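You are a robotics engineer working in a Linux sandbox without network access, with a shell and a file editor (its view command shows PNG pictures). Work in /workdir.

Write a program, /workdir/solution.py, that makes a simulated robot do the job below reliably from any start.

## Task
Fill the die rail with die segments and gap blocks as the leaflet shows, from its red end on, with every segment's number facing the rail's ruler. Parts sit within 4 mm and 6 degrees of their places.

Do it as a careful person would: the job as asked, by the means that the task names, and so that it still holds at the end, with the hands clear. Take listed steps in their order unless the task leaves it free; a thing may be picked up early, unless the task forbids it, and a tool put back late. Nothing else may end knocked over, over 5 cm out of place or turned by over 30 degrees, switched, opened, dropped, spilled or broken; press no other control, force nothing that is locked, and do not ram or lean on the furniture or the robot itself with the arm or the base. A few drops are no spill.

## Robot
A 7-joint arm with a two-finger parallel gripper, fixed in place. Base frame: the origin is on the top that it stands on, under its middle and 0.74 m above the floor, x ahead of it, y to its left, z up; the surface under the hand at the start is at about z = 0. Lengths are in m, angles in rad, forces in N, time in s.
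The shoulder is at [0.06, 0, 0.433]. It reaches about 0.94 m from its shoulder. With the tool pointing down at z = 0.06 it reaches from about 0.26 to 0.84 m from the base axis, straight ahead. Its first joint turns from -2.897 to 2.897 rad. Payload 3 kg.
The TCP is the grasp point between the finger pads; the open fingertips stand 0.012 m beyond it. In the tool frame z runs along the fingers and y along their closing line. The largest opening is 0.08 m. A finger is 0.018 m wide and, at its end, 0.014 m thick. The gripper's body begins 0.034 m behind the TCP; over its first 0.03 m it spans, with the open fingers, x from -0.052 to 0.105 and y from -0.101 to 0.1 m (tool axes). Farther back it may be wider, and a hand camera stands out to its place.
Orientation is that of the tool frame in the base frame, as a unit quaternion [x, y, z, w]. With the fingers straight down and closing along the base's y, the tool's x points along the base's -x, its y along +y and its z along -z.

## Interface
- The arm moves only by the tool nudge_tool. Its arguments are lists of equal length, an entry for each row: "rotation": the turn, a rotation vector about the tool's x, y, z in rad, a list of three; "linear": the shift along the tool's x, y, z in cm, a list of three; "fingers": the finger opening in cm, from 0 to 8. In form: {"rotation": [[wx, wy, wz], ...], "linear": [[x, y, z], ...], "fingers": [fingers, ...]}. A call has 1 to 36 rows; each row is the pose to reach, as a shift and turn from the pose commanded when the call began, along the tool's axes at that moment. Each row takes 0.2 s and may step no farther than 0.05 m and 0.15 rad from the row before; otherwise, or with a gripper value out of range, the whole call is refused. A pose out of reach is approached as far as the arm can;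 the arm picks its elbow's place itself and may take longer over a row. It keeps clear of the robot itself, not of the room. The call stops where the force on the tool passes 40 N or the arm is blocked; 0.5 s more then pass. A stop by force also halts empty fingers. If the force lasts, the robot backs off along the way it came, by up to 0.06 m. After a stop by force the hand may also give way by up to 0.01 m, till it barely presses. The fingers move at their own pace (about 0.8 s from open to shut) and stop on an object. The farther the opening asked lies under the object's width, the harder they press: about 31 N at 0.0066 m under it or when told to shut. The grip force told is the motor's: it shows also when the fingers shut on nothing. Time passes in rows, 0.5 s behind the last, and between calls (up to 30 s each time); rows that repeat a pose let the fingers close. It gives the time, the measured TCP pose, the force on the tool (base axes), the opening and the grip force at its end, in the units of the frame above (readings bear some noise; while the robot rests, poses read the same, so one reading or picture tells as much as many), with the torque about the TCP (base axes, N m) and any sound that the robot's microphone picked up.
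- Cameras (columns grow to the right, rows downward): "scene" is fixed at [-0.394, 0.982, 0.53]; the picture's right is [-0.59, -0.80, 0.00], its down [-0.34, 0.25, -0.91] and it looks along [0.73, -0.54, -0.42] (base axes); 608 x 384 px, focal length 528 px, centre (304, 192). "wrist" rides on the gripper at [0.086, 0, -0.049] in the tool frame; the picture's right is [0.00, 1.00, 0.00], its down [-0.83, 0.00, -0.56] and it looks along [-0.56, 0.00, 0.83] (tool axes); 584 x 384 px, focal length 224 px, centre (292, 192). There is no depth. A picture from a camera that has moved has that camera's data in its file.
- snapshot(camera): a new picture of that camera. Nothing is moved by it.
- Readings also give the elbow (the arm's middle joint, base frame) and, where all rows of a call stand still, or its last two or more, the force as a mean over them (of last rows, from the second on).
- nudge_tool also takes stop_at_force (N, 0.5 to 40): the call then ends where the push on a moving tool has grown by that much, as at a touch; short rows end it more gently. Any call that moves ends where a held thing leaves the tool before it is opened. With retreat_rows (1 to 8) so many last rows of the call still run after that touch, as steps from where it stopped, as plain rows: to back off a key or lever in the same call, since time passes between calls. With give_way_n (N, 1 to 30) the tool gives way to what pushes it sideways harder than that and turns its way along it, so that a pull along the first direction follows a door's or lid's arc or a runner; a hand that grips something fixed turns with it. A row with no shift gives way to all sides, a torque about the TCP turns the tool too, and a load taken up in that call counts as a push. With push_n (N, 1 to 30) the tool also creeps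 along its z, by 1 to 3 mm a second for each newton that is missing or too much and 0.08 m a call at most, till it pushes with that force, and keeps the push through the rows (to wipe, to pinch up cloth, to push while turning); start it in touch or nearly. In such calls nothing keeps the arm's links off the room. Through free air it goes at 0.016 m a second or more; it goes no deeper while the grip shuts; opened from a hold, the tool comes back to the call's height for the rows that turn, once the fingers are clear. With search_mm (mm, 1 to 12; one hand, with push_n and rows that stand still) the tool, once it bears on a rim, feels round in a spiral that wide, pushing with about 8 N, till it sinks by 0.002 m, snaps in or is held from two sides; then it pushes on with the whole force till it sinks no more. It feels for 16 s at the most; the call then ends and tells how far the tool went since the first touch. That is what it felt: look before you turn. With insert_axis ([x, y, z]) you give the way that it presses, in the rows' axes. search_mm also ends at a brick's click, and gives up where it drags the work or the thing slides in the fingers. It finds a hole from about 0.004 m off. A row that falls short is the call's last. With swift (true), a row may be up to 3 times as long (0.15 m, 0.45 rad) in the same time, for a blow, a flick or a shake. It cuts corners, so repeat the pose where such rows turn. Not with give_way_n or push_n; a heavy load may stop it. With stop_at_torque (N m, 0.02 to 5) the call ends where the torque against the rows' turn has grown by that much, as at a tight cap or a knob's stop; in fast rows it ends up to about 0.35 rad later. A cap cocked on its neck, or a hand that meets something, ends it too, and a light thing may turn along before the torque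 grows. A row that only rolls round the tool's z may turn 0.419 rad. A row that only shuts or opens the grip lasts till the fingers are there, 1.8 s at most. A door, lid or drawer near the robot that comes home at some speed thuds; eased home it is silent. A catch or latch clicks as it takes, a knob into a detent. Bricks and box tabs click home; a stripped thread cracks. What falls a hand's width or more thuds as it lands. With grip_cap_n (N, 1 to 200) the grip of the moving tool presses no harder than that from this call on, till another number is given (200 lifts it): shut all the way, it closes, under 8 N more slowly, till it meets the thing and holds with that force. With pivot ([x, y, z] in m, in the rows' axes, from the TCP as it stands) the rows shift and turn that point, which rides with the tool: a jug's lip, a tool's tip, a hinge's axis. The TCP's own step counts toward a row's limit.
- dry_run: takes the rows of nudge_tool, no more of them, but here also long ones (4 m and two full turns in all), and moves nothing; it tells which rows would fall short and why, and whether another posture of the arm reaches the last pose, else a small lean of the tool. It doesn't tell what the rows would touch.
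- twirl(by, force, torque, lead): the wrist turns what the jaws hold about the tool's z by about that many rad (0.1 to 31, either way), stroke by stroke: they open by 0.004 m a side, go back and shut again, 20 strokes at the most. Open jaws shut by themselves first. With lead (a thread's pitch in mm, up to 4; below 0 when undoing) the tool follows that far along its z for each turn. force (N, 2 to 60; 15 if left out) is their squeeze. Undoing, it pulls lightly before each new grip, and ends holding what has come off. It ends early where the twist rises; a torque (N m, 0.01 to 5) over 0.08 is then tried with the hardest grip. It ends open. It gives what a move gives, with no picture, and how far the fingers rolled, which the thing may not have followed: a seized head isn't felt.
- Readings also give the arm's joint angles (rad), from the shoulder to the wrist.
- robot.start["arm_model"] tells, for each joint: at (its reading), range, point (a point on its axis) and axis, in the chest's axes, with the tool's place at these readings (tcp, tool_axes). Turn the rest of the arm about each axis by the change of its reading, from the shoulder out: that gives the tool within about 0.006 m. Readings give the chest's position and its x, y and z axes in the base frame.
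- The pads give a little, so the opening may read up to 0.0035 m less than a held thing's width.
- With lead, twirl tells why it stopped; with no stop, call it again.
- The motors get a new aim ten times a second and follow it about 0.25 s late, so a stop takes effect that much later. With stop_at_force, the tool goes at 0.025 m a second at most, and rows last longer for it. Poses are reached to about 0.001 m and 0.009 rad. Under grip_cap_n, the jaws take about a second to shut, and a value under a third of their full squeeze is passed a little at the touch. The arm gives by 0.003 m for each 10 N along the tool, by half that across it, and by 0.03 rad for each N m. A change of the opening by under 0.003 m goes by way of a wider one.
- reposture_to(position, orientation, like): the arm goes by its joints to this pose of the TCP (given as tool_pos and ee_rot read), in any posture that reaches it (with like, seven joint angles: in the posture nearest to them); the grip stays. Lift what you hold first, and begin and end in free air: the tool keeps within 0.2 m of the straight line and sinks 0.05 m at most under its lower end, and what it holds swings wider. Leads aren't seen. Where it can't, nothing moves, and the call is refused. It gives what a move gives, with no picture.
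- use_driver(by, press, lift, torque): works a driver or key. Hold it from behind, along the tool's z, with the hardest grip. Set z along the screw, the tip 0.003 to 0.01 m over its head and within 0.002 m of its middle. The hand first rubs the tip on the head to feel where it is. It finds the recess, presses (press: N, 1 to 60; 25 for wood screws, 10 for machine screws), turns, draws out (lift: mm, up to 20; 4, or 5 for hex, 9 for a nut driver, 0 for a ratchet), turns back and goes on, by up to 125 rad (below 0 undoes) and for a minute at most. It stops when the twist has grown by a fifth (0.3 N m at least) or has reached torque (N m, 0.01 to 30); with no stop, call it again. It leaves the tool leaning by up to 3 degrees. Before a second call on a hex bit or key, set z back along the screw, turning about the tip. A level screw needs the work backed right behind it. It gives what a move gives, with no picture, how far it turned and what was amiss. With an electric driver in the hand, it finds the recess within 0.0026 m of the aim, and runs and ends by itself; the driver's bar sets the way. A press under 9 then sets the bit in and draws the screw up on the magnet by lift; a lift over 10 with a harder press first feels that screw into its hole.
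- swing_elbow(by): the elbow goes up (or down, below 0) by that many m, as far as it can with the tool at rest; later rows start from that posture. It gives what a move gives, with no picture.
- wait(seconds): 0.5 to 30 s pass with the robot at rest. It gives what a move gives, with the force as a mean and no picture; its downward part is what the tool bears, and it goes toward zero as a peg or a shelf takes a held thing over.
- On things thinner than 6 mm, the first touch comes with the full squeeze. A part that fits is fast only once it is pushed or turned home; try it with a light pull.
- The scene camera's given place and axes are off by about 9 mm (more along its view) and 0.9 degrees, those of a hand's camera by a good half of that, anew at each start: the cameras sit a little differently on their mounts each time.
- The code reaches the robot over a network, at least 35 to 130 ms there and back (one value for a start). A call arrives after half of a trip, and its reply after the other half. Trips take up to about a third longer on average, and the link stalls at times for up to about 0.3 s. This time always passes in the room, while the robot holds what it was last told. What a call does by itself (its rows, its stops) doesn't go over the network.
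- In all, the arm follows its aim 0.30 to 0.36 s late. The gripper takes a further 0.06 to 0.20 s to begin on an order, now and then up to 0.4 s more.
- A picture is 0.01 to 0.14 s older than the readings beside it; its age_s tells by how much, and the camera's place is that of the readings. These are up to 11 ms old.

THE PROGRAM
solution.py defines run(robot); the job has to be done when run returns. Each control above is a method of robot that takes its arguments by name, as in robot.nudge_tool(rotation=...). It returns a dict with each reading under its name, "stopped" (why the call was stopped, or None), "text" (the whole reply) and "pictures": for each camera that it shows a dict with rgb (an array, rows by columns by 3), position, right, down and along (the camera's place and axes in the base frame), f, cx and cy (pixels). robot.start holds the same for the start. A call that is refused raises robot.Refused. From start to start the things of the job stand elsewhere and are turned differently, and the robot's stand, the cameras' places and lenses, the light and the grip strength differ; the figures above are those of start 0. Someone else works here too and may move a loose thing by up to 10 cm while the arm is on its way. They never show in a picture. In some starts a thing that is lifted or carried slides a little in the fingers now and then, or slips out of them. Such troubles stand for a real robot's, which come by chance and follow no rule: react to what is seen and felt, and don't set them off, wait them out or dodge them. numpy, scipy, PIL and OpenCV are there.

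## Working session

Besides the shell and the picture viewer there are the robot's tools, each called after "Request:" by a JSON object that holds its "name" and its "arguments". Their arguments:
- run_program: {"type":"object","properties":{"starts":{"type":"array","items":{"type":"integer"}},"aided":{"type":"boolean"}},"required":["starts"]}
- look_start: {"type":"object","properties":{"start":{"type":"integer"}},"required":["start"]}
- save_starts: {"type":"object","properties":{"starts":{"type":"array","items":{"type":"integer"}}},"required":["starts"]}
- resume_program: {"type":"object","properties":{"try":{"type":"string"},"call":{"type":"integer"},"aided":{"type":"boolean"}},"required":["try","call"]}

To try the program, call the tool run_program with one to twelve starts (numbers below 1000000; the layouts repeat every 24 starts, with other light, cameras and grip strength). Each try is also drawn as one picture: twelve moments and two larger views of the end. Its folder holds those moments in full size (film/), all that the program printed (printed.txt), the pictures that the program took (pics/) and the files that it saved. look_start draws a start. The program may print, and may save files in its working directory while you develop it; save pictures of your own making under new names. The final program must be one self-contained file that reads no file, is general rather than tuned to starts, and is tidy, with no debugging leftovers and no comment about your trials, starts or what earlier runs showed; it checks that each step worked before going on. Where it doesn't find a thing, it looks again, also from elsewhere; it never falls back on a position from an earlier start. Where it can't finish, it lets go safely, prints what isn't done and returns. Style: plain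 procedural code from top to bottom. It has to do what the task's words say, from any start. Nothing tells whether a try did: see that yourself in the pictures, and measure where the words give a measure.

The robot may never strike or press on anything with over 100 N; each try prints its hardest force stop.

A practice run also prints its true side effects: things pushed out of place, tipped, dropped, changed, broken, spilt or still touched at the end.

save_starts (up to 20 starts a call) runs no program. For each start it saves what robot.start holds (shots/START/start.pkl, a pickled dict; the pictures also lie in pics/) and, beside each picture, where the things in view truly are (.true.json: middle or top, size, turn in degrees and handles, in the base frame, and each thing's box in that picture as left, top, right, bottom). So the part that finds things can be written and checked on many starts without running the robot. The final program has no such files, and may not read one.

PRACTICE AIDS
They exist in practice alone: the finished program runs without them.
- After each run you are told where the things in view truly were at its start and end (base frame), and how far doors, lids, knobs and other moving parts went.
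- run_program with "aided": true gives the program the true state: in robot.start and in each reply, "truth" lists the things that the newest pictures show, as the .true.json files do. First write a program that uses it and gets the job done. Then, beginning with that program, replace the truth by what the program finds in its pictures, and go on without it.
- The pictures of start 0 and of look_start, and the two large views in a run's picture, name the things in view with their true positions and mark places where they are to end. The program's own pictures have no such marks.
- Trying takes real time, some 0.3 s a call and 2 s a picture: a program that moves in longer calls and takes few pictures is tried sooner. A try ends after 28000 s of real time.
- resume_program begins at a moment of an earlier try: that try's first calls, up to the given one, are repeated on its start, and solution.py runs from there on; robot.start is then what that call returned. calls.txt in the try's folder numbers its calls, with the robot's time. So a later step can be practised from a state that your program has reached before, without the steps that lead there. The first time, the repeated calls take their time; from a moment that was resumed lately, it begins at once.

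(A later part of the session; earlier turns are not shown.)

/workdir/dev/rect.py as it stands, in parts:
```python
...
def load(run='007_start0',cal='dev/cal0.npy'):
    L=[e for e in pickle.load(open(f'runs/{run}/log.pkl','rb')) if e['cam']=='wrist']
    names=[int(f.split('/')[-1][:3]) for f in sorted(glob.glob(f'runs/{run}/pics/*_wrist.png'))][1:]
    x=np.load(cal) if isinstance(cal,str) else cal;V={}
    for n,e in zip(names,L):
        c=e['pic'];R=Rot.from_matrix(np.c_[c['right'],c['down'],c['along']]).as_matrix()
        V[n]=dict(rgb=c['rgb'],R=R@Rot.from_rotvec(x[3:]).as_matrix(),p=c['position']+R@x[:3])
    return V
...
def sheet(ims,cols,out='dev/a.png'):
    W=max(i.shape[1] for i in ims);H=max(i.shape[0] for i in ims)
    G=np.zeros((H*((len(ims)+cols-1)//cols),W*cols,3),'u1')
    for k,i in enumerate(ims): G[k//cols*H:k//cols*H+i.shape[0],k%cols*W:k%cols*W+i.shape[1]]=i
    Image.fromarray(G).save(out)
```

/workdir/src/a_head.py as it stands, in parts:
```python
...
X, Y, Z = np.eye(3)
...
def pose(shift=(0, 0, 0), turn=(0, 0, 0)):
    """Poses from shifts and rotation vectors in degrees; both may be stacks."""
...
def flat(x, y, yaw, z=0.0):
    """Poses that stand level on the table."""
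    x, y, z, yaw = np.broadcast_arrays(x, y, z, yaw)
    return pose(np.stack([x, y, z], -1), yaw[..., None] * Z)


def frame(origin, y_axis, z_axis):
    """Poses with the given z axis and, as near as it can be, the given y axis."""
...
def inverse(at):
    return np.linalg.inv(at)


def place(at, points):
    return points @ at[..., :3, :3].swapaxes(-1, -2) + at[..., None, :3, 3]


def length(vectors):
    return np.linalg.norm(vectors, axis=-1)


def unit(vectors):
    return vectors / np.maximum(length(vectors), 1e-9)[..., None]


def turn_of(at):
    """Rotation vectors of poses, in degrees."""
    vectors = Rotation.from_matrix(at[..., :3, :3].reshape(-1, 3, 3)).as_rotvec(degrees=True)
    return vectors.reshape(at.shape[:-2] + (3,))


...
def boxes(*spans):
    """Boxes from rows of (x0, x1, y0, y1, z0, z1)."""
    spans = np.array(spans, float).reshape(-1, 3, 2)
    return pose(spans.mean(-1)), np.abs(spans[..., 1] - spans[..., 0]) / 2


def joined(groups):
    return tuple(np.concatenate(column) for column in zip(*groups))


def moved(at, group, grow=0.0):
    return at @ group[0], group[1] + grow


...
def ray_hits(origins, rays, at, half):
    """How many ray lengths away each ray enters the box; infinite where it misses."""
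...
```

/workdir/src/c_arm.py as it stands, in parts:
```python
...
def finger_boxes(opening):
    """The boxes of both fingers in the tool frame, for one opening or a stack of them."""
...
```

Request:
{"name": "run_program", "arguments": {"starts": [36,37,38,39,40,42,43,44,45,46,47], "aided": true}}

```text
start 36: the program ran to its end; ended at 17 s after 12 calls; force stops 0; side effects: none; picture: runs/013_start36/film.png
truly, at the start (base frame, m): red die segment middle [0.441, 0.618, 0.021], turned -32.0 degrees; white die segment middle [0.422, 0.013, 0.021], turned 97.0 degrees; gap block middle [0.161, 0.608, 0.015], turned -91.0 degrees; blue die segment middle [0.338, 0.338, 0.021], turned 66.0 degrees; orange die segment middle [0.379, 0.461, 0.021], turned 98.0 degrees; green die segment middle [0.401, 0.162, 0.021], turned 81.0 degrees; gap block middle [0.275, -0.072, 0.015], turned 144.0 degrees; purple die segment middle [0.284, 0.343, 0.021], turned -166.0 degrees; black die segment middle [0.411, -0.055, 0.016], turned -93.0 degrees; leaflet middle [0.566, 0.31, 0.133], turned -81.0 degrees; pink die segment middle [0.33, 0.59, 0.03], turned -90.0 degrees
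truly, at the end (base frame, m): red die segment middle [0.441, 0.618, 0.021], turned -32.0 degrees; white die segment middle [0.422, 0.013, 0.021], turned 97.0 degrees; gap block middle [0.161, 0.608, 0.015], turned -91.0 degrees; blue die segment middle [0.338, 0.338, 0.021], turned 66.0 degrees; orange die segment middle [0.379, 0.461, 0.021], turned 98.0 degrees; green die segment middle [0.401, 0.162, 0.021], turned 81.0 degrees; gap block middle [0.275, -0.072, 0.015], turned 144.0 degrees; purple die segment middle [0.284, 0.343, 0.021], turned -166.0 degrees; black die segment middle [0.411, -0.055, 0.016], turned -93.0 degrees
42 [1.48586461e-05] True [ 1.78 -0.03 -0.    2.25 -0.    1.27 -0.  ] [-0.149  0.     0.148 -0.001  0.005  0.001 -0.009] [-0.1 -0.2  0.1]
   cam [[ 85.91   0.11 -48.61]]
real 18 s, cpu 1 s

start 37: the program ran to its end; ended at 12 s after 10 calls; force stops 0; side effects: none; picture: runs/013_start37/film.png
truly, at the start (base frame, m): red die segment middle [0.156, 0.708, 0.021], turned 82.0 degrees; white die segment middle [0.519, 0.151, 0.021], turned -29.0 degrees; gap block middle [0.234, 0.696, 0.015], turned -148.0 degrees; blue die segment middle [0.39, 0.658, 0.021], turned -114.0 degrees; orange die segment middle [0.142, 0.634, 0.021], turned 78.0 degrees; green die segment middle [0.295, 0.457, 0.021], turned -110.0 degrees; gap block middle [0.403, 0.121, 0.016], turned -71.0 degrees; purple die segment middle [0.401, 0.523, 0.021], turned 67.0 degrees; black die segment middle [0.263, 0.361, 0.021], turned 170.0 degrees
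truly, at the end (base frame, m): red die segment middle [0.156, 0.708, 0.021], turned 82.0 degrees; white die segment middle [0.519, 0.151, 0.021], turned -29.0 degrees; gap block middle [0.234, 0.696, 0.015], turned -148.0 degrees; blue die segment middle [0.39, 0.658, 0.021], turned -114.0 degrees; orange die segment middle [0.142, 0.634, 0.021], turned 78.0 degrees; green die segment middle [0.295, 0.457, 0.021], turned -110.0 degrees; gap block middle [0.403, 0.121, 0.016], turned -71.0 degrees; purple die segment middle [0.401, 0.523, 0.021], turned 67.0 degrees; black die segment middle [0.263, 0.361, 0.021], turned 170.0 degrees; teal die segment middle [0.33, 0.02, 0.03], turned -90.0 degrees
-84 [4.99230897e-05] True [-0.28 -0.03 -0.    2.25 -0.    1.27 -0.  ] [ 0.382 -0.004 -0.379  0.001 -0.012 -0.     0.007] [-0.4  0.1  0.1]
   cam [[ 85.41   0.23 -48.31]]
real 13 s, cpu 1 s

start 38: the program ran to its end; ended at 14 s after 11 calls; force stops 0; side effects: none; picture: runs/013_start38/film.png
truly, at the start (base frame, m): red die segment middle [0.772, -0.401, 0.016], turned -2.0 degrees; white die segment middle [0.367, -0.323, 0.021], turned 41.0 degrees; gap block middle [0.496, -0.279, 0.015], turned -156.0 degrees; blue die segment middle [0.424, -0.386, 0.021], turned -147.0 degrees; orange die segment middle [0.784, -0.232, 0.021], turned 116.0 degrees; green die segment middle [0.381, -0.268, 0.021], turned 123.0 degrees; gap block middle [0.058, -0.379, 0.015], turned -8.0 degrees; purple die segment middle [0.35, -0.393, 0.021], turned -103.0 degrees; black die segment middle [0.191, -0.402, 0.021], turned -118.0 degrees
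truly, at the end (base frame, m): red die segment middle [0.772, -0.401, 0.016], turned -2.0 degrees; white die segment middle [0.367, -0.323, 0.021], turned 41.0 degrees; gap block middle [0.496, -0.279, 0.015], turned -156.0 degrees; blue die segment middle [0.424, -0.386, 0.021], turned -147.0 degrees; orange die segment middle [0.784, -0.232, 0.021], turned 116.0 degrees; green die segment middle [0.381, -0.268, 0.021], turned 123.0 degrees; gap block middle [0.058, -0.379, 0.015], turned -8.0 degrees; purple die segment middle [0.35, -0.393, 0.021], turned -103.0 degrees; black die segment middle [0.191, -0.402, 0.021], turned -118.0 degrees; teal die segment middle [-0.03, -0.33, 0.03], turned -180.0 degrees
-84 [1.96011625e-05] True [-1.98 -0.03 -0.    2.25 -0.    1.27 -0.  ] [ 0.231 -0.002 -0.229  0.003 -0.005 -0.004  0.002] [ 0.1 -0.1 -0.4]
   cam [[ 85.67  -0.28 -48.83]]
real 16 s, cpu 1 s

start 39: the program ran to its end; ended at 18 s after 12 calls; force stops 0; side effects: none; picture: runs/013_start39/film.png
truly, at the start (base frame, m): red die segment middle [0.274, 0.216, 0.021], turned -157.0 degrees; white die segment middle [0.684, 0.353, 0.016], turned 0.0 degrees; gap block middle [0.425, 0.342, 0.015], turned -133.0 degrees; blue die segment middle [0.351, 0.348, 0.016], turned -35.0 degrees; orange die segment middle [0.208, 0.358, 0.021], turned 171.0 degrees; green die segment middle [0.536, 0.226, 0.021], turned 42.0 degrees; gap block middle [0.77, 0.206, 0.015], turned 15.0 degrees; purple die segment middle [0.476, 0.331, 0.021], turned 177.0 degrees; black die segment middle [0.403, 0.232, 0.021], turned 38.0 degrees; leaflet middle [0.357, 0.508, 0.133], turned 4.0 degrees; teal die segment middle [0.83, 0.28, 0.03],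 turned 0.0 degrees; pink die segment middle [0.16, 0.28, 0.03], turned 0.0 degrees
truly, at the end (base frame, m): red die segment middle [0.274, 0.216, 0.021], turned -157.0 degrees; white die segment middle [0.684, 0.353, 0.016], turned 0.0 degrees; gap block middle [0.425, 0.342, 0.015], turned -133.0 degrees; blue die segment middle [0.351, 0.348, 0.016], turned -35.0 degrees; orange die segment middle [0.208, 0.358, 0.021], turned 171.0 degrees; green die segment middle [0.536, 0.226, 0.021], turned 42.0 degrees; gap block middle [0.77, 0.206, 0.015], turned 15.0 degrees; purple die segment middle [0.476, 0.331, 0.021], turned 177.0 degrees; black die segment middle [0.403, 0.232, 0.021], turned 38.0 degrees
-84 [4.22730047e-06] True [-0.86 -0.03  0.    2.25  0.    1.27 -0.  ] [ 0.168 -0.004 -0.168  0.003 -0.003 -0.     0.   ] [-0.7  0.5  0. ]
   cam [[ 85.99   0.31 -48.42]]
real 17 s, cpu 1 s

start 40: the program ran to its end; ended at 14 s after 11 calls; force stops 0; side effects: none; picture: runs/013_start40/film.png
truly, at the start (base frame, m): red die segment middle [0.778, 0.108, 0.021], turned -137.0 degrees; white die segment middle [0.291, -0.285, 0.021], turned -145.0 degrees; gap block middle [0.629, 0.268, 0.015], turned 19.0 degrees; blue die segment middle [0.484, -0.062, 0.021], turned 79.0 degrees; orange die segment middle [0.648, 0.084, 0.021], turned 119.0 degrees; green die segment middle [0.452, 0.041, 0.021], turned -137.0 degrees; gap block middle [0.144, -0.247, 0.015], turned -112.0 degrees; purple die segment middle [0.541, -0.013, 0.021], turned -110.0 degrees; black die segment middle [0.379, -0.016, 0.021], turned 135.0 degrees; pink die segment middle [0.651, 0.184, 0.03], turned -135.0 degrees
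truly, at the end (base frame, m): red die segment middle [0.778, 0.108, 0.021], turned -137.0 degrees; white die segment middle [0.291, -0.285, 0.021], turned -145.0 degrees; gap block middle [0.629, 0.268, 0.015], turned 19.0 degrees; blue die segment middle [0.484, -0.062, 0.021], turned 79.0 degrees; orange die segment middle [0.648, 0.084, 0.021], turned 119.0 degrees; green die segment middle [0.452, 0.041, 0.021], turned -137.0 degrees; gap block middle [0.144, -0.247, 0.015], turned -112.0 degrees; purple die segment middle [0.541, -0.013, 0.021], turned -110.0 degrees; black die segment middle [0.379, -0.016, 0.021], turned 135.0 degrees; teal die segment middle [0.177, -0.29, 0.03], turned -135.0 degrees
-84 [9.45508889e-06] True [-1.44 -0.03 -0.    2.25  0.    1.27 -0.  ] [ 0.071  0.    -0.072  0.001  0.002 -0.001 -0.005] [-0.1  0.1 -0.2]
   cam [[ 85.4    0.37 -48.65]]
real 16 s, cpu 1 s

start 42: the program ran to its end; ended at 12 s after 11 calls; force stops 0; side effects: none; picture: runs/013_start42/film.png
truly, at the start (base frame, m): red die segment middle [0.374, -0.34, 0.021], turned -112.0 degrees; white die segment middle [0.043, -0.368, 0.021], turned -144.0 degrees; gap block middle [0.491, -0.34, 0.015], turned -59.0 degrees; blue die segment middle [0.404, -0.25, 0.021], turned -2.0 degrees; orange die segment middle [0.69, -0.356, 0.021], turned -84.0 degrees; green die segment middle [0.317, -0.342, 0.021], turned -8.0 degrees; gap block middle [0.211, -0.222, 0.015], turned -93.0 degrees; purple die segment middle [0.223, -0.348, 0.021], turned -118.0 degrees; black die segment middle [0.141, -0.377, 0.021], turned -114.0 degrees; leaflet middle [0.401, -0.518, 0.133], turned -172.0 degrees; teal die segment middle [-0.03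, -0.28, 0.03], turned -180.0 degrees
truly, at the end (base frame, m): red die segment middle [0.374, -0.34, 0.021], turned -112.0 degrees; white die segment middle [0.043, -0.368, 0.021], turned -144.0 degrees; gap block middle [0.491, -0.34, 0.015], turned -59.0 degrees; blue die segment middle [0.404, -0.25, 0.021], turned -2.0 degrees; orange die segment middle [0.69, -0.356, 0.021], turned -84.0 degrees; green die segment middle [0.317, -0.342, 0.021], turned -8.0 degrees; gap block middle [0.211, -0.222, 0.015], turned -93.0 degrees; purple die segment middle [0.223, -0.348, 0.021], turned -118.0 degrees; black die segment middle [0.141, -0.377, 0.021], turned -114.0 degrees
-84 [0.09169652] True [-2.56 -0.03 -0.15  2.25 -0.    1.27  0.  ] [ 0.38   0.001 -0.38  -0.003 -0.012  0.004  0.008] [-0.6  0.5 -0.6]
   cam [[ 8.639e+01  4.000e-02 -4.848e+01]]
real 15 s, cpu 1 s

start 43: the program ran to its end; ended at 13 s after 10 calls; force stops 0; side effects: none; picture: runs/013_start43/film.png
truly, at the start (base frame, m): red die segment middle [0.34, 0.582, 0.021], turned -16.0 degrees; white die segment middle [0.351, 0.011, 0.021], turned -152.0 degrees; gap block middle [0.145, 0.668, 0.015], turned -173.0 degrees; blue die segment middle [0.255, 0.377, 0.016], turned 167.0 degrees; orange die segment middle [0.199, 0.682, 0.021], turned 4.0 degrees; green die segment middle [0.332, 0.31, 0.021], turned -174.0 degrees; gap block middle [0.234, 0.339, 0.015], turned -59.0 degrees; purple die segment middle [0.348, 0.668, 0.021], turned -104.0 degrees; black die segment middle [0.369, 0.101, 0.021], turned -3.0 degrees; pink die segment middle [0.28, 0.59, 0.03], turned -90.0 degrees
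truly, at the end (base frame, m): red die segment middle [0.34, 0.582, 0.021], turned -16.0 degrees; white die segment middle [0.351, 0.011, 0.021], turned -152.0 degrees; gap block middle [0.145, 0.668, 0.015], turned -173.0 degrees; blue die segment middle [0.255, 0.377, 0.016], turned 167.0 degrees; orange die segment middle [0.199, 0.682, 0.021], turned 4.0 degrees; green die segment middle [0.332, 0.31, 0.021], turned -174.0 degrees; gap block middle [0.234, 0.339, 0.015], turned -59.0 degrees; purple die segment middle [0.348, 0.668, 0.021], turned -104.0 degrees; black die segment middle [0.369, 0.101, 0.021], turned -3.0 degrees; teal die segment middle [0.28, -0.08, 0.03], turned -90.0 degrees
-84 [3.169557e-05] True [-0.2  -0.03  0.    2.25 -0.    1.27 -0.  ] [ 0.32   0.    -0.321 -0.001 -0.009  0.001  0.009] [-0.3 -0.9 -0.5]
   cam [[ 86.13   0.3  -48.52]]
real 16 s, cpu 1 s

start 44: the program ran to its end; ended at 15 s after 11 calls; force stops 0; side effects: none; picture: runs/013_start44/film.png
truly, at the start (base frame, m): red die segment middle [0.268, 0.47, 0.021], turned -109.0 degrees; white die segment middle [0.4, 0.058, 0.021], turned 37.0 degrees; gap block middle [0.292, 0.348, 0.015], turned -137.0 degrees; blue die segment middle [0.351, 0.325, 0.021], turned 110.0 degrees; orange die segment middle [0.384, 0.777, 0.021], turned -136.0 degrees; green die segment middle [0.386, 0.263, 0.021], turned 54.0 degrees; gap block middle [0.401, -0.01, 0.015], turned 9.0 degrees; purple die segment middle [0.409, 0.531, 0.021], turned -147.0 degrees; black die segment middle [0.404, 0.462, 0.021], turned 7.0 degrees; leaflet middle [0.567, 0.271, 0.133], turned -85.0 degrees; pink die segment middle [0.33, 0.59, 0.03], turned -90.0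 degrees
truly, at the end (base frame, m): red die segment middle [0.268, 0.47, 0.021], turned -109.0 degrees; white die segment middle [0.4, 0.058, 0.021], turned 37.0 degrees; gap block middle [0.292, 0.348, 0.015], turned -137.0 degrees; blue die segment middle [0.351, 0.325, 0.021], turned 110.0 degrees; orange die segment middle [0.384, 0.777, 0.021], turned -136.0 degrees; green die segment middle [0.386, 0.263, 0.021], turned 54.0 degrees; gap block middle [0.401, -0.01, 0.015], turned 9.0 degrees; purple die segment middle [0.409, 0.531, 0.021], turned -147.0 degrees; black die segment middle [0.404, 0.462, 0.021], turned 7.0 degrees; teal die segment middle [0.33, -0.08, 0.03], turned -90.0 degrees
-84 [2.8941854e-05] True [-0.72 -0.03  0.    2.25  0.    1.27  0.  ] [ 0.048  0.002 -0.045 -0.003 -0.003  0.005  0.005] [-0.4  0.   0.2]
   cam [[ 85.57   0.1  -48.57]]
real 15 s, cpu 1 s

start 45: the program ran to its end; ended at 14 s after 11 calls; force stops 0; side effects: none; picture: runs/013_start45/film.png
truly, at the start (base frame, m): red die segment middle [0.425, -0.324, 0.021], turned 115.0 degrees; white die segment middle [0.274, -0.367, 0.021], turned -115.0 degrees; gap block middle [0.713, -0.086, 0.015], turned 5.0 degrees; blue die segment middle [0.333, -0.225, 0.018], turned -33.0 degrees; orange die segment middle [0.652, -0.346, 0.021], turned -72.0 degrees; green die segment middle [0.185, -0.231, 0.016], turned 87.0 degrees; gap block middle [0.19, -0.431, 0.015], turned 77.0 degrees; purple die segment middle [0.416, -0.234, 0.021], turned -51.0 degrees; black die segment middle [0.093, -0.343, 0.021], turned -174.0 degrees; leaflet middle [0.492, -0.51, 0.133], turned 176.0 degrees; teal die segment middle [-0.03, -0.28, 0.03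], turned -180.0 degrees
truly, at the end (base frame, m): red die segment middle [0.425, -0.324, 0.021], turned 115.0 degrees; white die segment middle [0.274, -0.367, 0.021], turned -115.0 degrees; gap block middle [0.713, -0.086, 0.015], turned 5.0 degrees; blue die segment middle [0.333, -0.225, 0.018], turned -33.0 degrees; orange die segment middle [0.652, -0.346, 0.021], turned -72.0 degrees; green die segment middle [0.185, -0.231, 0.016], turned 87.0 degrees; gap block middle [0.19, -0.431, 0.015], turned 77.0 degrees; purple die segment middle [0.416, -0.234, 0.021], turned -51.0 degrees; black die segment middle [0.093, -0.343, 0.021], turned -174.0 degrees
42 [3.11434753e-05] True [ 0.12 -0.03  0.    2.25  0.    1.27  0.  ] [-0.238  0.     0.236 -0.002  0.007  0.003 -0.007] [-0.3  0.1  0. ]
   cam [[ 8.559e+01  2.000e-02 -4.879e+01]]
real 17 s, cpu 1 s

start 46: the program ran to its end; ended at 15 s after 11 calls; force stops 0; side effects: none; picture: runs/013_start46/film.png
truly, at the start (base frame, m): red die segment middle [0.588, 0.121, 0.021], turned 180.0 degrees; white die segment middle [0.325, 0.004, 0.021], turned -176.0 degrees; gap block middle [0.555, 0.225, 0.015], turned -71.0 degrees; blue die segment middle [0.784, 0.282, 0.016], turned 100.0 degrees; orange die segment middle [0.666, 0.39, 0.021], turned 92.0 degrees; green die segment middle [0.531, 0.159, 0.021], turned 29.0 degrees; gap block middle [0.475, -0.03, 0.015], turned -120.0 degrees; purple die segment middle [0.795, 0.326, 0.021], turned 29.0 degrees; black die segment middle [0.421, 0.101, 0.016], turned 144.0 degrees; leaflet middle [0.723, -0.031, 0.133], turned -140.0 degrees; pink die segment middle [0.721, 0.325, 0.03], turned -135.0 degrees
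truly, at the end (base frame, m): red die segment middle [0.588, 0.121, 0.021], turned 180.0 degrees; white die segment middle [0.325, 0.004, 0.021], turned -176.0 degrees; gap block middle [0.555, 0.225, 0.015], turned -71.0 degrees; blue die segment middle [0.784, 0.282, 0.016], turned 100.0 degrees; orange die segment middle [0.666, 0.39, 0.021], turned 92.0 degrees; green die segment middle [0.531, 0.159, 0.021], turned 29.0 degrees; gap block middle [0.475, -0.03, 0.015], turned -120.0 degrees; purple die segment middle [0.795, 0.326, 0.021], turned 29.0 degrees; black die segment middle [0.421, 0.101, 0.016], turned 144.0 degrees; teal die segment middle [0.247, -0.148, 0.03], turned -135.0 degrees
-84 [2.96867866e-05] True [-1.17 -0.03 -0.    2.25 -0.    1.27 -0.  ] [ 0.116 -0.002 -0.117  0.001 -0.003 -0.001 -0.003] [-0.5 -0.1  0.4]
   cam [[ 84.94   0.27 -47.6 ]]
real 17 s, cpu 1 s

start 47: the program ran to its end; ended at 16 s after 12 calls; force stops 0; side effects: none; picture: runs/013_start47/film.png
truly, at the start (base frame, m): red die segment middle [0.502, 0.273, 0.021], turned 53.0 degrees; white die segment middle [0.347, -0.089, 0.021], turned -98.0 degrees; gap block middle [0.5, 0.134, 0.015], turned 138.0 degrees; blue die segment middle [0.402, -0.026, 0.021], turned -153.0 degrees; orange die segment middle [0.826, 0.329, 0.021], turned -31.0 degrees; green die segment middle [0.455, 0.218, 0.021], turned -13.0 degrees; gap block middle [0.302, 0.061, 0.015], turned 16.0 degrees; purple die segment middle [0.353, 0.126, 0.021], turned 44.0 degrees; black die segment middle [0.439, 0.153, 0.021], turned -151.0 degrees; leaflet middle [0.668, -0.01, 0.133], turned -144.0 degrees; teal die segment middle [0.177, -0.148, 0.03], turned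 -135.0 degrees
truly, at the end (base frame, m): red die segment middle [0.502, 0.273, 0.021], turned 53.0 degrees; white die segment middle [0.347, -0.089, 0.021], turned -98.0 degrees; gap block middle [0.5, 0.134, 0.015], turned 138.0 degrees; blue die segment middle [0.402, -0.026, 0.021], turned -153.0 degrees; orange die segment middle [0.826, 0.329, 0.021], turned -31.0 degrees; green die segment middle [0.455, 0.218, 0.021], turned -13.0 degrees; gap block middle [0.302, 0.061, 0.015], turned 16.0 degrees; purple die segment middle [0.353, 0.126, 0.021], turned 44.0 degrees; black die segment middle [0.439, 0.153, 0.021], turned -151.0 degrees
42 [5.24719742e-05] True [ 1.02 -0.03  0.    2.25  0.    1.27  0.  ] [-0.103 -0.     0.105  0.001 -0.     0.002 -0.   ] [-0.2 -0.2 -0.2]
   cam [[ 8.563e+01 -1.000e-02 -4.905e+01]]
real 16 s, cpu 1 s
```

```bash
cd /workdir; grep cam runs/013_start46/out.txt; cat > dev/lib.py <<'EOF'
import pickle,glob,json,sys,time,os
import numpy as np
np.set_printoptions(precision=2,suppress=True,linewidth=170)
def source(upto='z'):
    return ''.join(open(f).read() for f in sorted(glob.glob('/workdir/src/*.py')) if os.path.basename(f)[0]<=upto)
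def load_src(g,upto='z'):
    open('/tmp/_sol%d.py'%os.getpid(),'w').write(source(upto))
    exec(compile(source(upto),'/tmp/_sol%d.py'%os.getpid(),'exec'),g)
def log_of(run): return pickle.load(open(f'/workdir/runs/{run}/log.pkl','rb'))
def pics_of(log): return [r['pictures'][k['camera']] for n,k,r in log if n=='snapshot']
def truth_of(log):
    th={}
    for n,k,r in log:
        if isinstance(r,dict):
            for t in r.get('truth') or []: th[t['name'],tuple(np.round(t['centre'],2))]=t
    return list(th.values())
WIDE={int(d.split('start')[1])%24:d.split('/')[-1] for p in('011','012','013') for d in glob.glob(f'/workdir/runs/{p}_*')}
EOF
cat > dev/t_mos.py <<'EOF'
from lib import *
import cv2
from PIL import Image
load_src(globals())
ims=[]
for L in map(int,sys.argv[1:]):
    log=log_of(WIDE[L]);P=pics_of(log)
    x,y=np.meshgrid(np.arange(-300,1100,3.),np.arange(1000,-900,-3.));G=np.stack([x,y,0*x+20],-1)
    best=np.zeros(x.shape);out=np.zeros(x.shape+(3,),'u1')
    for p in P:
        q=(G-p['position']*1000)@np.c_[p['right'],p['down'],p['along']];uv=(q[...,:2]/np.maximum(q[...,2:],1)*224+[291.5,191.5]).astype('f4')
        ok=(uv[...,0]>0)&(uv[...,0]<583)&(uv[...,1]>0)&(uv[...,1]<383)&~((uv[...,1]>268)&(abs(abs(uv[...,0]-292)-160)<80))
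        w=ok/length(G-p['position']*1000);im=cv2.remap(p['rgb'],uv[...,0],uv[...,1],1);m=w>best;out[m]=im[m];best[m]=w[m]
    cv2.putText(out,str(L),(5,20),0,0.6,(255,0,255));ims.append(out)
from rect import sheet
sheet(ims,4)
EOF
python dev/t_mos.py 0 2 3 6 8 15 17 22
```

```text
   cam [[ 85.58  -0.51 -47.18]]
   cam [[ 85.58  -0.44 -47.55]]
   cam [[ 85.32  -0.1  -47.72]]
   cam [[ 84.94   0.27 -47.6 ]]
```

View /workdir/dev/a.png

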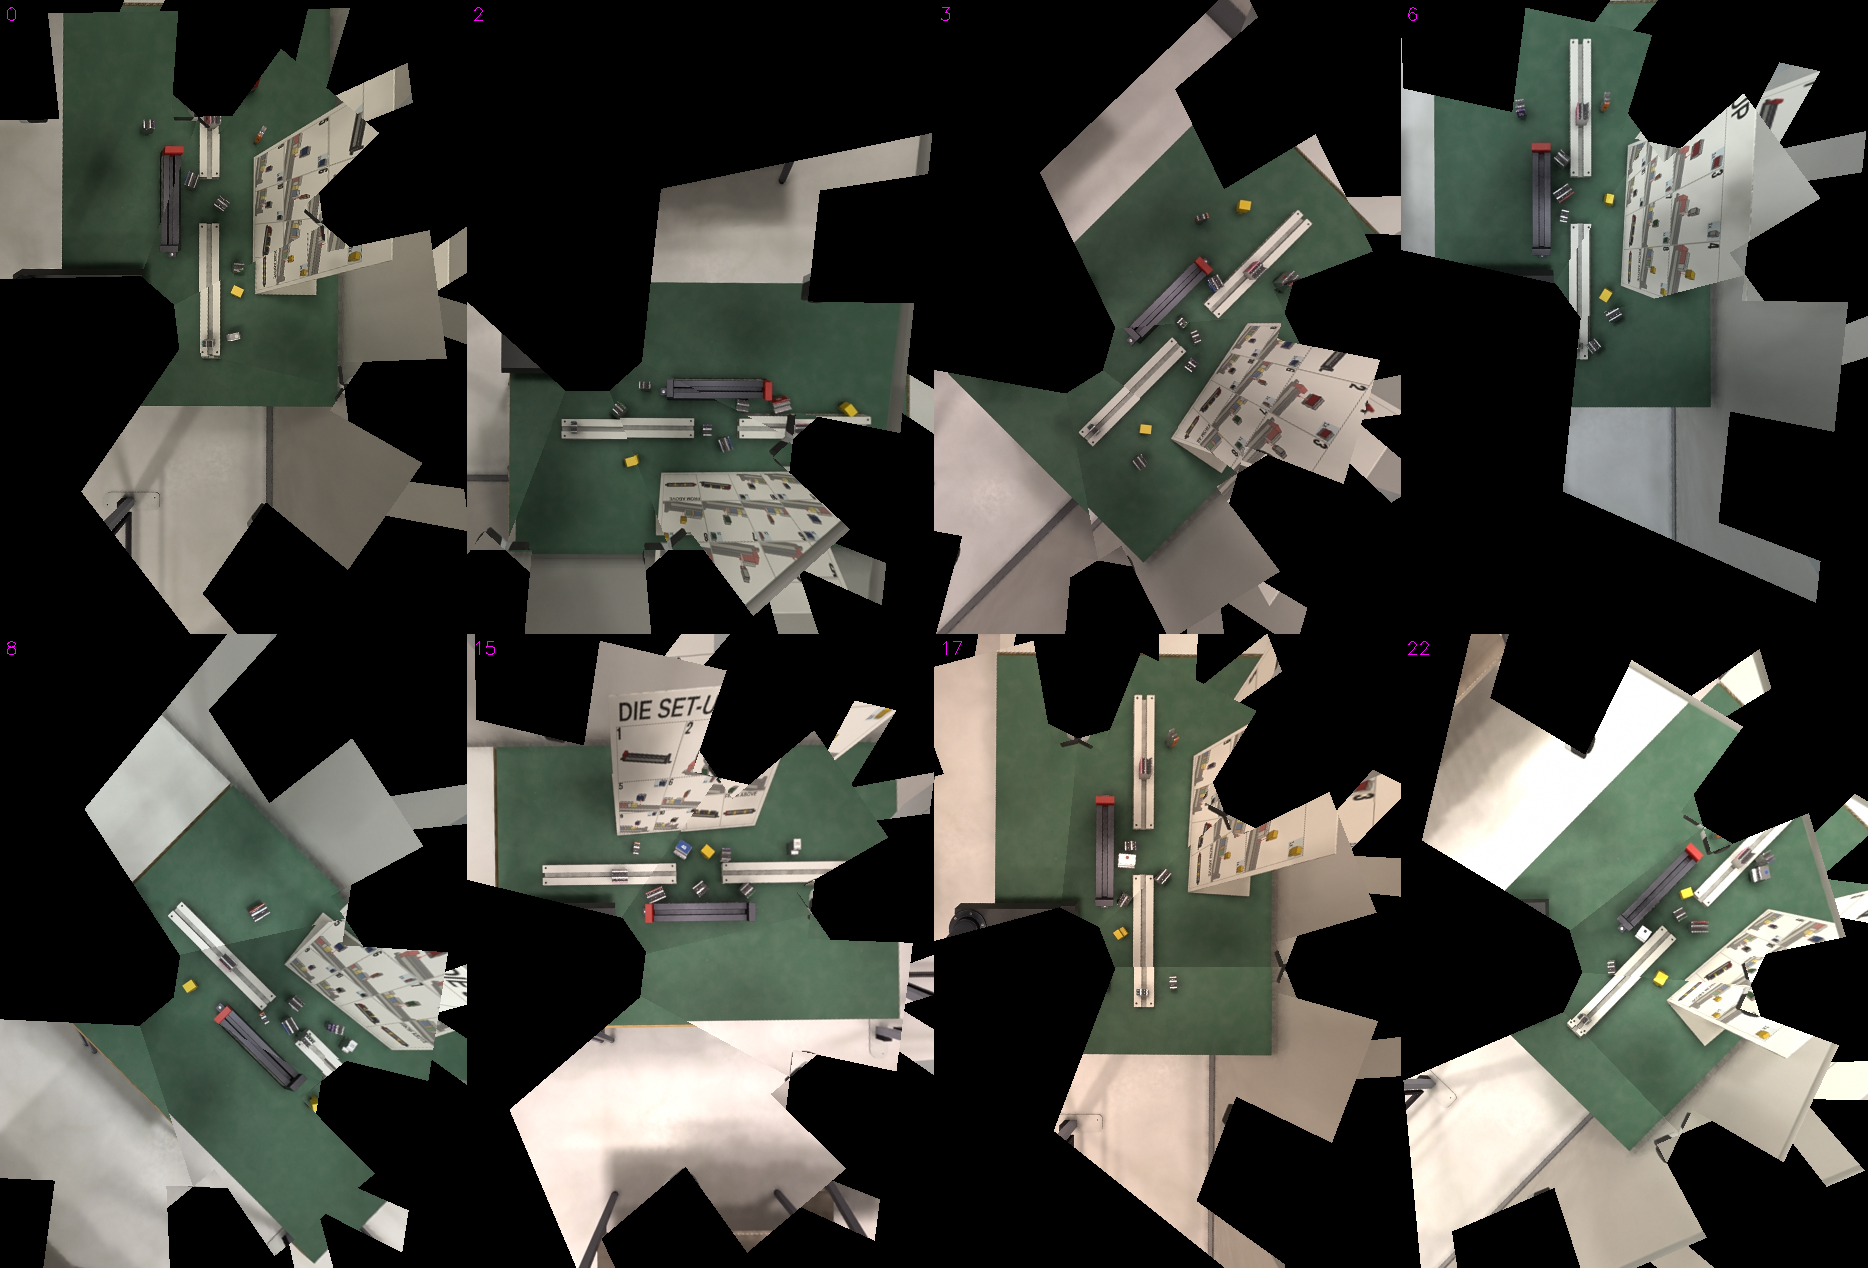

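```bash
cd /workdir; cat > src/b_shapes.py <<'EOF'


# ---------------------------------------------------------------- shapes

# Length and label colour of each kind of part. A part's x runs along its length, its z up
# from the foot of its tang, and its number faces -y.
KINDS = {"orange": (15, (215, 110, 25)), "teal": (18, (20, 135, 135)), "white": (20, (235, 235, 235)),
         "purple": (25, (100, 50, 140)), "green": (30, (35, 125, 55)), "black": (35, (30, 30, 32)),
         "blue": (40, (25, 75, 160)), "pink": (45, (220, 130, 165)), "red": (50, (175, 35, 35)),
         "gap": (25, (225, 185, 30))}
HALF_WIDTH, TANG = 16.0, 12.0
RAIL_ROOM, RAIL_TOP, RACK_FLOOR = 269.0, 33.5, 9.0
BOARD = pose((0, 0, 0), 61 * X)
BOARD_WIDTH, BOARD_HEIGHT = 420.0, 300.0


def block(y0, y1, z0, z1):
    return [(y0, z0), (y1, z0), (y1, z1), (y0, z1)]


def grooved(half_width, top, half_groove, floor):
    return [(-half_width, 0), (half_width, 0), (half_width, top), (half_groove, top),
            (half_groove, floor), (-half_groove, floor), (-half_groove, top), (-half_width, top)]


def sides_of(profile):
    """The corners, sides and outward normals of a profile (y, z) that runs anticlockwise."""
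    corners = np.insert(np.array(profile, float), 0, 0, 1)
    sides = np.roll(corners, -1, 0) - corners
    return corners, sides, unit(np.cross(sides, X))


def rim_of(pitch, *prisms):
    """Points on the edges of prisms (profile, x0, x1), each with its edge's way and two faces."""
    rows = []
    for profile, start, end in prisms:
        corners, sides, normals = sides_of(profile)
        for corner, side, normal, before in zip(corners, sides, normals, np.roll(normals, 1, 0)):
            for x, way, other in ((start, (end - start) * X, before), (start, side, -X), (end, side, X)):
                count = min(int(length(way) / pitch) + 1, 24)
                rows += [(corner + x * X + way * (k + 0.5) / count, unit(way), normal, other)
                         for k in range(count)]
    return np.array(rows)


def rail_shape():
    """The rail: x runs from the inner face of its red end, and its ruler faces -y."""
    ends = [(-20, 0), (RAIL_ROOM, RAIL_ROOM + 20)]
    return SimpleNamespace(
        rim=rim_of(4, (grooved(26, RAIL_TOP, 7.5, RAIL_TOP - TANG), 0, RAIL_ROOM),
                   *[(block(-26, 26, 0, 47), *end) for end in ends]),
        solid=boxes((0, RAIL_ROOM, -26, -7.5, 0, RAIL_TOP), (0, RAIL_ROOM, 7.5, 26, 0, RAIL_TOP),
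                    (-42, RAIL_ROOM + 42, -13, 13, 0, 8), *[(*end, -26, 26, 0, 47) for end in ends]))


def rack_shape():
    return SimpleNamespace(
        rim=rim_of(4, (grooved(30, 21, 7.5, RACK_FLOOR), -200, 200)),
        solid=boxes((-200, 200, -30, -7.5, 0, 21), (-200, 200, 7.5, 30, 0, 21),
                    (-200, 200, -7.5, 7.5, 0, RACK_FLOOR)))


def leaflet_shape():
    """The leaning board: x runs along its lower edge, and its print faces -y."""
    half, top = BOARD_WIDTH / 2, place(BOARD, BOARD_HEIGHT * Y[None])[0]
    return SimpleNamespace(
        rim=rim_of(4, ([(0, 0), (4, 0), (top[1] + 4, top[2]), top[1:]], -half, half)),
        solid=joined([moved(BOARD, boxes((-half, half, 0, BOARD_HEIGHT, -5, 0))),
                      boxes((-half, half, 5, 193, 0, 6))]))


RAIL, RACK, LEAFLET = rail_shape(), rack_shape(), leaflet_shape()
EOF
cat > src/e_see.py <<'EOF'


# ---------------------------------------------------------------- pictures

def view_from(world, picture):
    """A picture of the hand camera with all that is needed to project into it."""
    given = frame(np.array(picture["position"]) * 1000, np.array(picture["down"]), np.array(picture["along"]))
    rgb = np.array(picture["rgb"], np.float32)
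    return SimpleNamespace(given=given, at=given @ world.mount, rgb=cv2.GaussianBlur(rgb, (0, 0), 0.6),
                           focal=picture["f"], centre=np.array([picture["cx"], picture["cy"]]) - 0.5,
                           size=np.array(rgb.shape[1::-1]),
                           fingers=moved(world.tool, finger_boxes(world.gap), 2))


def project(view, points):
    """The pixels and depths of points."""
    local = (points - view.at[:3, 3]) @ view.at[:3, :3]
    depth = np.maximum(local[..., 2], 1)
    return local[..., :2] * (view.focal / depth[..., None]) + view.centre, depth


def in_frame(view, pixels, border=3):
    return ((pixels > border) & (pixels < view.size - 1 - border)).all(-1)


def sample(image, pixels):
    """The image's values at a table of pixels."""
    return cv2.remap(image, pixels.astype(np.float32), None, cv2.INTER_LINEAR, borderMode=cv2.BORDER_REPLICATE)


def unhidden(eye, points, obstacles, slack=2.0):
    """Which points can be seen from the eye."""
    rays, free = points - eye, np.ones(points.shape[:-1], bool)
    limit = 1 - slack / length(rays)
    for at, half in zip(*obstacles):
        free &= ray_hits(eye, rays, at, half) > limit
    return free


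def solids(things, grow=0.0):
    return joined([moved(thing.at, thing.shape.solid, grow) for thing in things])


def visible_rim(view, thing, obstacles):
    """The thing's edge points that the view shows."""
    rim = thing.shape.rim
    points = place(thing.at, rim[:, 0])
    toward = unit(place(inverse(thing.at), view.at[None, :3, 3]) - rim[:, 0])
    shown = ((rim[:, 2:] * toward[:, None]).sum(-1).max(1) > 0.12) & in_frame(view, project(view, points)[0], 10)
    if shown.any():
        shown[shown] = unhidden(view.at[:3, 3], points[shown], joined([obstacles, view.fingers]))
    return rim[shown]


def edge_misses(view, at, rim, reach):
    """How many pixels off the picture's edges lie from the rim, how clear they are, and how
    many pixels each rim point goes that way for a millimetre along each axis."""
    points = place(at, rim[:, 0])
    pixels, depth = project(view, points)
    across = unit(project(view, points + rim[:, 1] @ at[:3, :3].T)[0] - pixels)[:, ::-1] * (1, -1)
    steps = np.arange(-reach - 1, reach + 1.1, 0.5)
    colours = sample(view.rgb, pixels[:, None] + steps[:, None] * across[:, None])
    change = length(colours[:, 2:] - colours[:, :-2])
    before, middle, after = change[:, :-2], change[:, 1:-1], change[:, 2:]
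    peaks = np.sqrt(middle) * (middle >= before) * (middle > after) * np.exp(-(steps[2:-2] / reach) ** 2)
    best = np.arange(len(rim)), peaks.argmax(1)
    between = (after - before)[best] / (4 * middle - 2 * before - 2 * after + 1e-3)[best]
    clear = np.clip((middle[best] - 4) / 16, 0, 1) * (peaks[best] > 0)
    inward = -((pixels - view.centre) * across).sum(1)
    slope = np.column_stack([across * view.focal, inward]) / depth[:, None] @ view.at[:3, :3].T
    return steps[2:-2][best[1]] + 0.5 * np.clip(between, -1, 1), clear, points, slope


def motion_slopes(about, points, slope):
    """The pixels gone for a shift (mm) and a turn (degrees) along the axes of a pose."""
    local = slope @ about[:3, :3]
    return np.hstack([local, np.radians(np.cross(place(inverse(about), points), local))])


def fit_edges(world, things, views, obstacles, reaches, play=(5, 5, 0, 0, 0, 3), axes=None, calibrate=False):
    """Shift the things, and the camera on its mount if asked, till their edges meet the pictures'."""
    scale = np.concatenate([np.tile(play, len(things)), np.repeat((2.0, 0.3), 3) * calibrate])
    pairs = [(view, index, visible_rim(view, thing, obstacles))
             for view in views for index, thing in enumerate(things)]
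    for reach in reaches:
        pivots = [pose(thing.at[:3, 3]) @ (np.eye(4) if axes is None else pose(turn=turn_of(axes))) for thing in things]
        normal, pull = np.eye(len(scale)), np.zeros(len(scale))
        for view, index, rim in pairs:
            if len(rim):
                miss, clear, points, slope = edge_misses(view, things[index].at, rim, reach)
                rows = np.zeros((len(rim), len(scale)))
                rows[:, 6 * index:6 * index + 6] = motion_slopes(pivots[index], points, slope)
                rows[:, -6:] = -motion_slopes(view.at, points, slope)
                rows *= scale
                weight = clear / (1 + (2.5 * miss / reach) ** 2)
                normal += (rows.T * weight) @ rows
                pull += (rows.T * weight) @ miss
        steps = pose(*(np.linalg.solve(normal, pull) * scale * 1.3).reshape(-1, 2, 3).swapaxes(0, 1))
        for thing, pivot, step in zip(things, pivots, steps):
            thing.at = pivot @ step @ inverse(pivot) @ thing.at
        world.mount = world.mount @ steps[-1]
        for view in world.views:
            view.at = view.given @ world.mount
EOF
cat > dev/draw.py <<'EOF'
def overlay(view,things,s=3,box=None,obst=None,gam=0.75):
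    im=cv2.resize((255*(np.clip(getattr(view,'raw',view.rgb),0,255)/255)**gam).astype('u1'),None,fx=s,fy=s,interpolation=cv2.INTER_CUBIC)
    ob=solids(things,-0.6) if obst is None else obst
    for t in things:
        rim=visible_rim(view,t,ob)
        for u in project(view,place(t.at,rim[:,0]))[0]:
            cv2.circle(im,tuple(int(round(v)) for v in (u+.5)*s-.5),1,(255,0,255),-1)
    if box is not None:
        x0,y0,x1,y1=[max(int(v*s),0) for v in box]; im=im[y0:y1,x0:x1]
    return np.ascontiguousarray(im)
def world007():
    w=SimpleNamespace(mount=np.eye(4),views=[])
    for e in pickle.load(open('/workdir/runs/007_start0/log.pkl','rb')):
        if e['cam']!='wrist': continue
        s=e['state'];w.tool=pose(np.array(s['tool_pos'])*1000,Rotation.from_quat(s['ee_rot']).as_rotvec(degrees=True));w.gap=s['finger_gap']*1000
        v=view_from(w,e['pic']);v.raw=e['pic']['rgb'];w.views.append(v)
    return w
EOF
cat > dev/t_fit.py <<'EOF'
from lib import *
load_src(globals());exec(open('dev/draw.py').read())
from rect import sheet
w=world007()
T=[SimpleNamespace(shape=RACK,at=flat(330,130,-90.)),SimpleNamespace(shape=RACK,at=flat(330,670,-90.)),SimpleNamespace(shape=RAIL,at=flat(215,535,-90.)),SimpleNamespace(shape=LEAFLET,at=flat(467.5,328,-90.))]
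t=time.time()
for r in ([10,10,8,8,6,6],[4,4,3,3],[2,2,1.5,1.5,1.5]):
    fit_edges(w,T[:3],w.views,solids(T,-0.6),r,calibrate=True)
    print(w.mount[:3,3],turn_of(w.mount),[(x.at[:2,3],turn_of(x.at)[2].round(2)) for x in T],time.time()-t)
pickle.dump((w.mount,[x.at for x in T]),open('dev/fit007.pkl','wb'))
sheet([overlay(w.views[i],T,1.6) for i in (0,7,8,11,14,16)],2)
EOF
python dev/t_fit.py
```

```text
[-0.25 -2.6  -1.61] [-0.18 -0.49  0.07] [(array([330.06, 129.18]), np.float64(-90.03)), (array([330.15, 669.57]), np.float64(-90.04)), (array([215.01, 533.62]), np.float64(-90.02)), (array([467.5, 328. ]), np.float64(-90.0))] 0.5670368671417236
[-0.59 -2.67 -1.74] [-0.19 -0.42  0.08] [(array([329.93, 129.19]), np.float64(-90.05)), (array([330.16, 669.38]), np.float64(-90.03)), (array([215.11, 533.52]), np.float64(-90.03)), (array([467.5, 328. ]), np.float64(-90.0))] 0.9024467468261719
[-0.74 -2.8  -1.91] [-0.23 -0.38  0.1 ] [(array([329.84, 129.22]), np.float64(-90.06)), (array([330.16, 669.27]), np.float64(-90.03)), (array([215.09, 533.45]), np.float64(-90.02)), (array([467.5, 328. ]), np.float64(-90.0))] 1.2818291187286377
```

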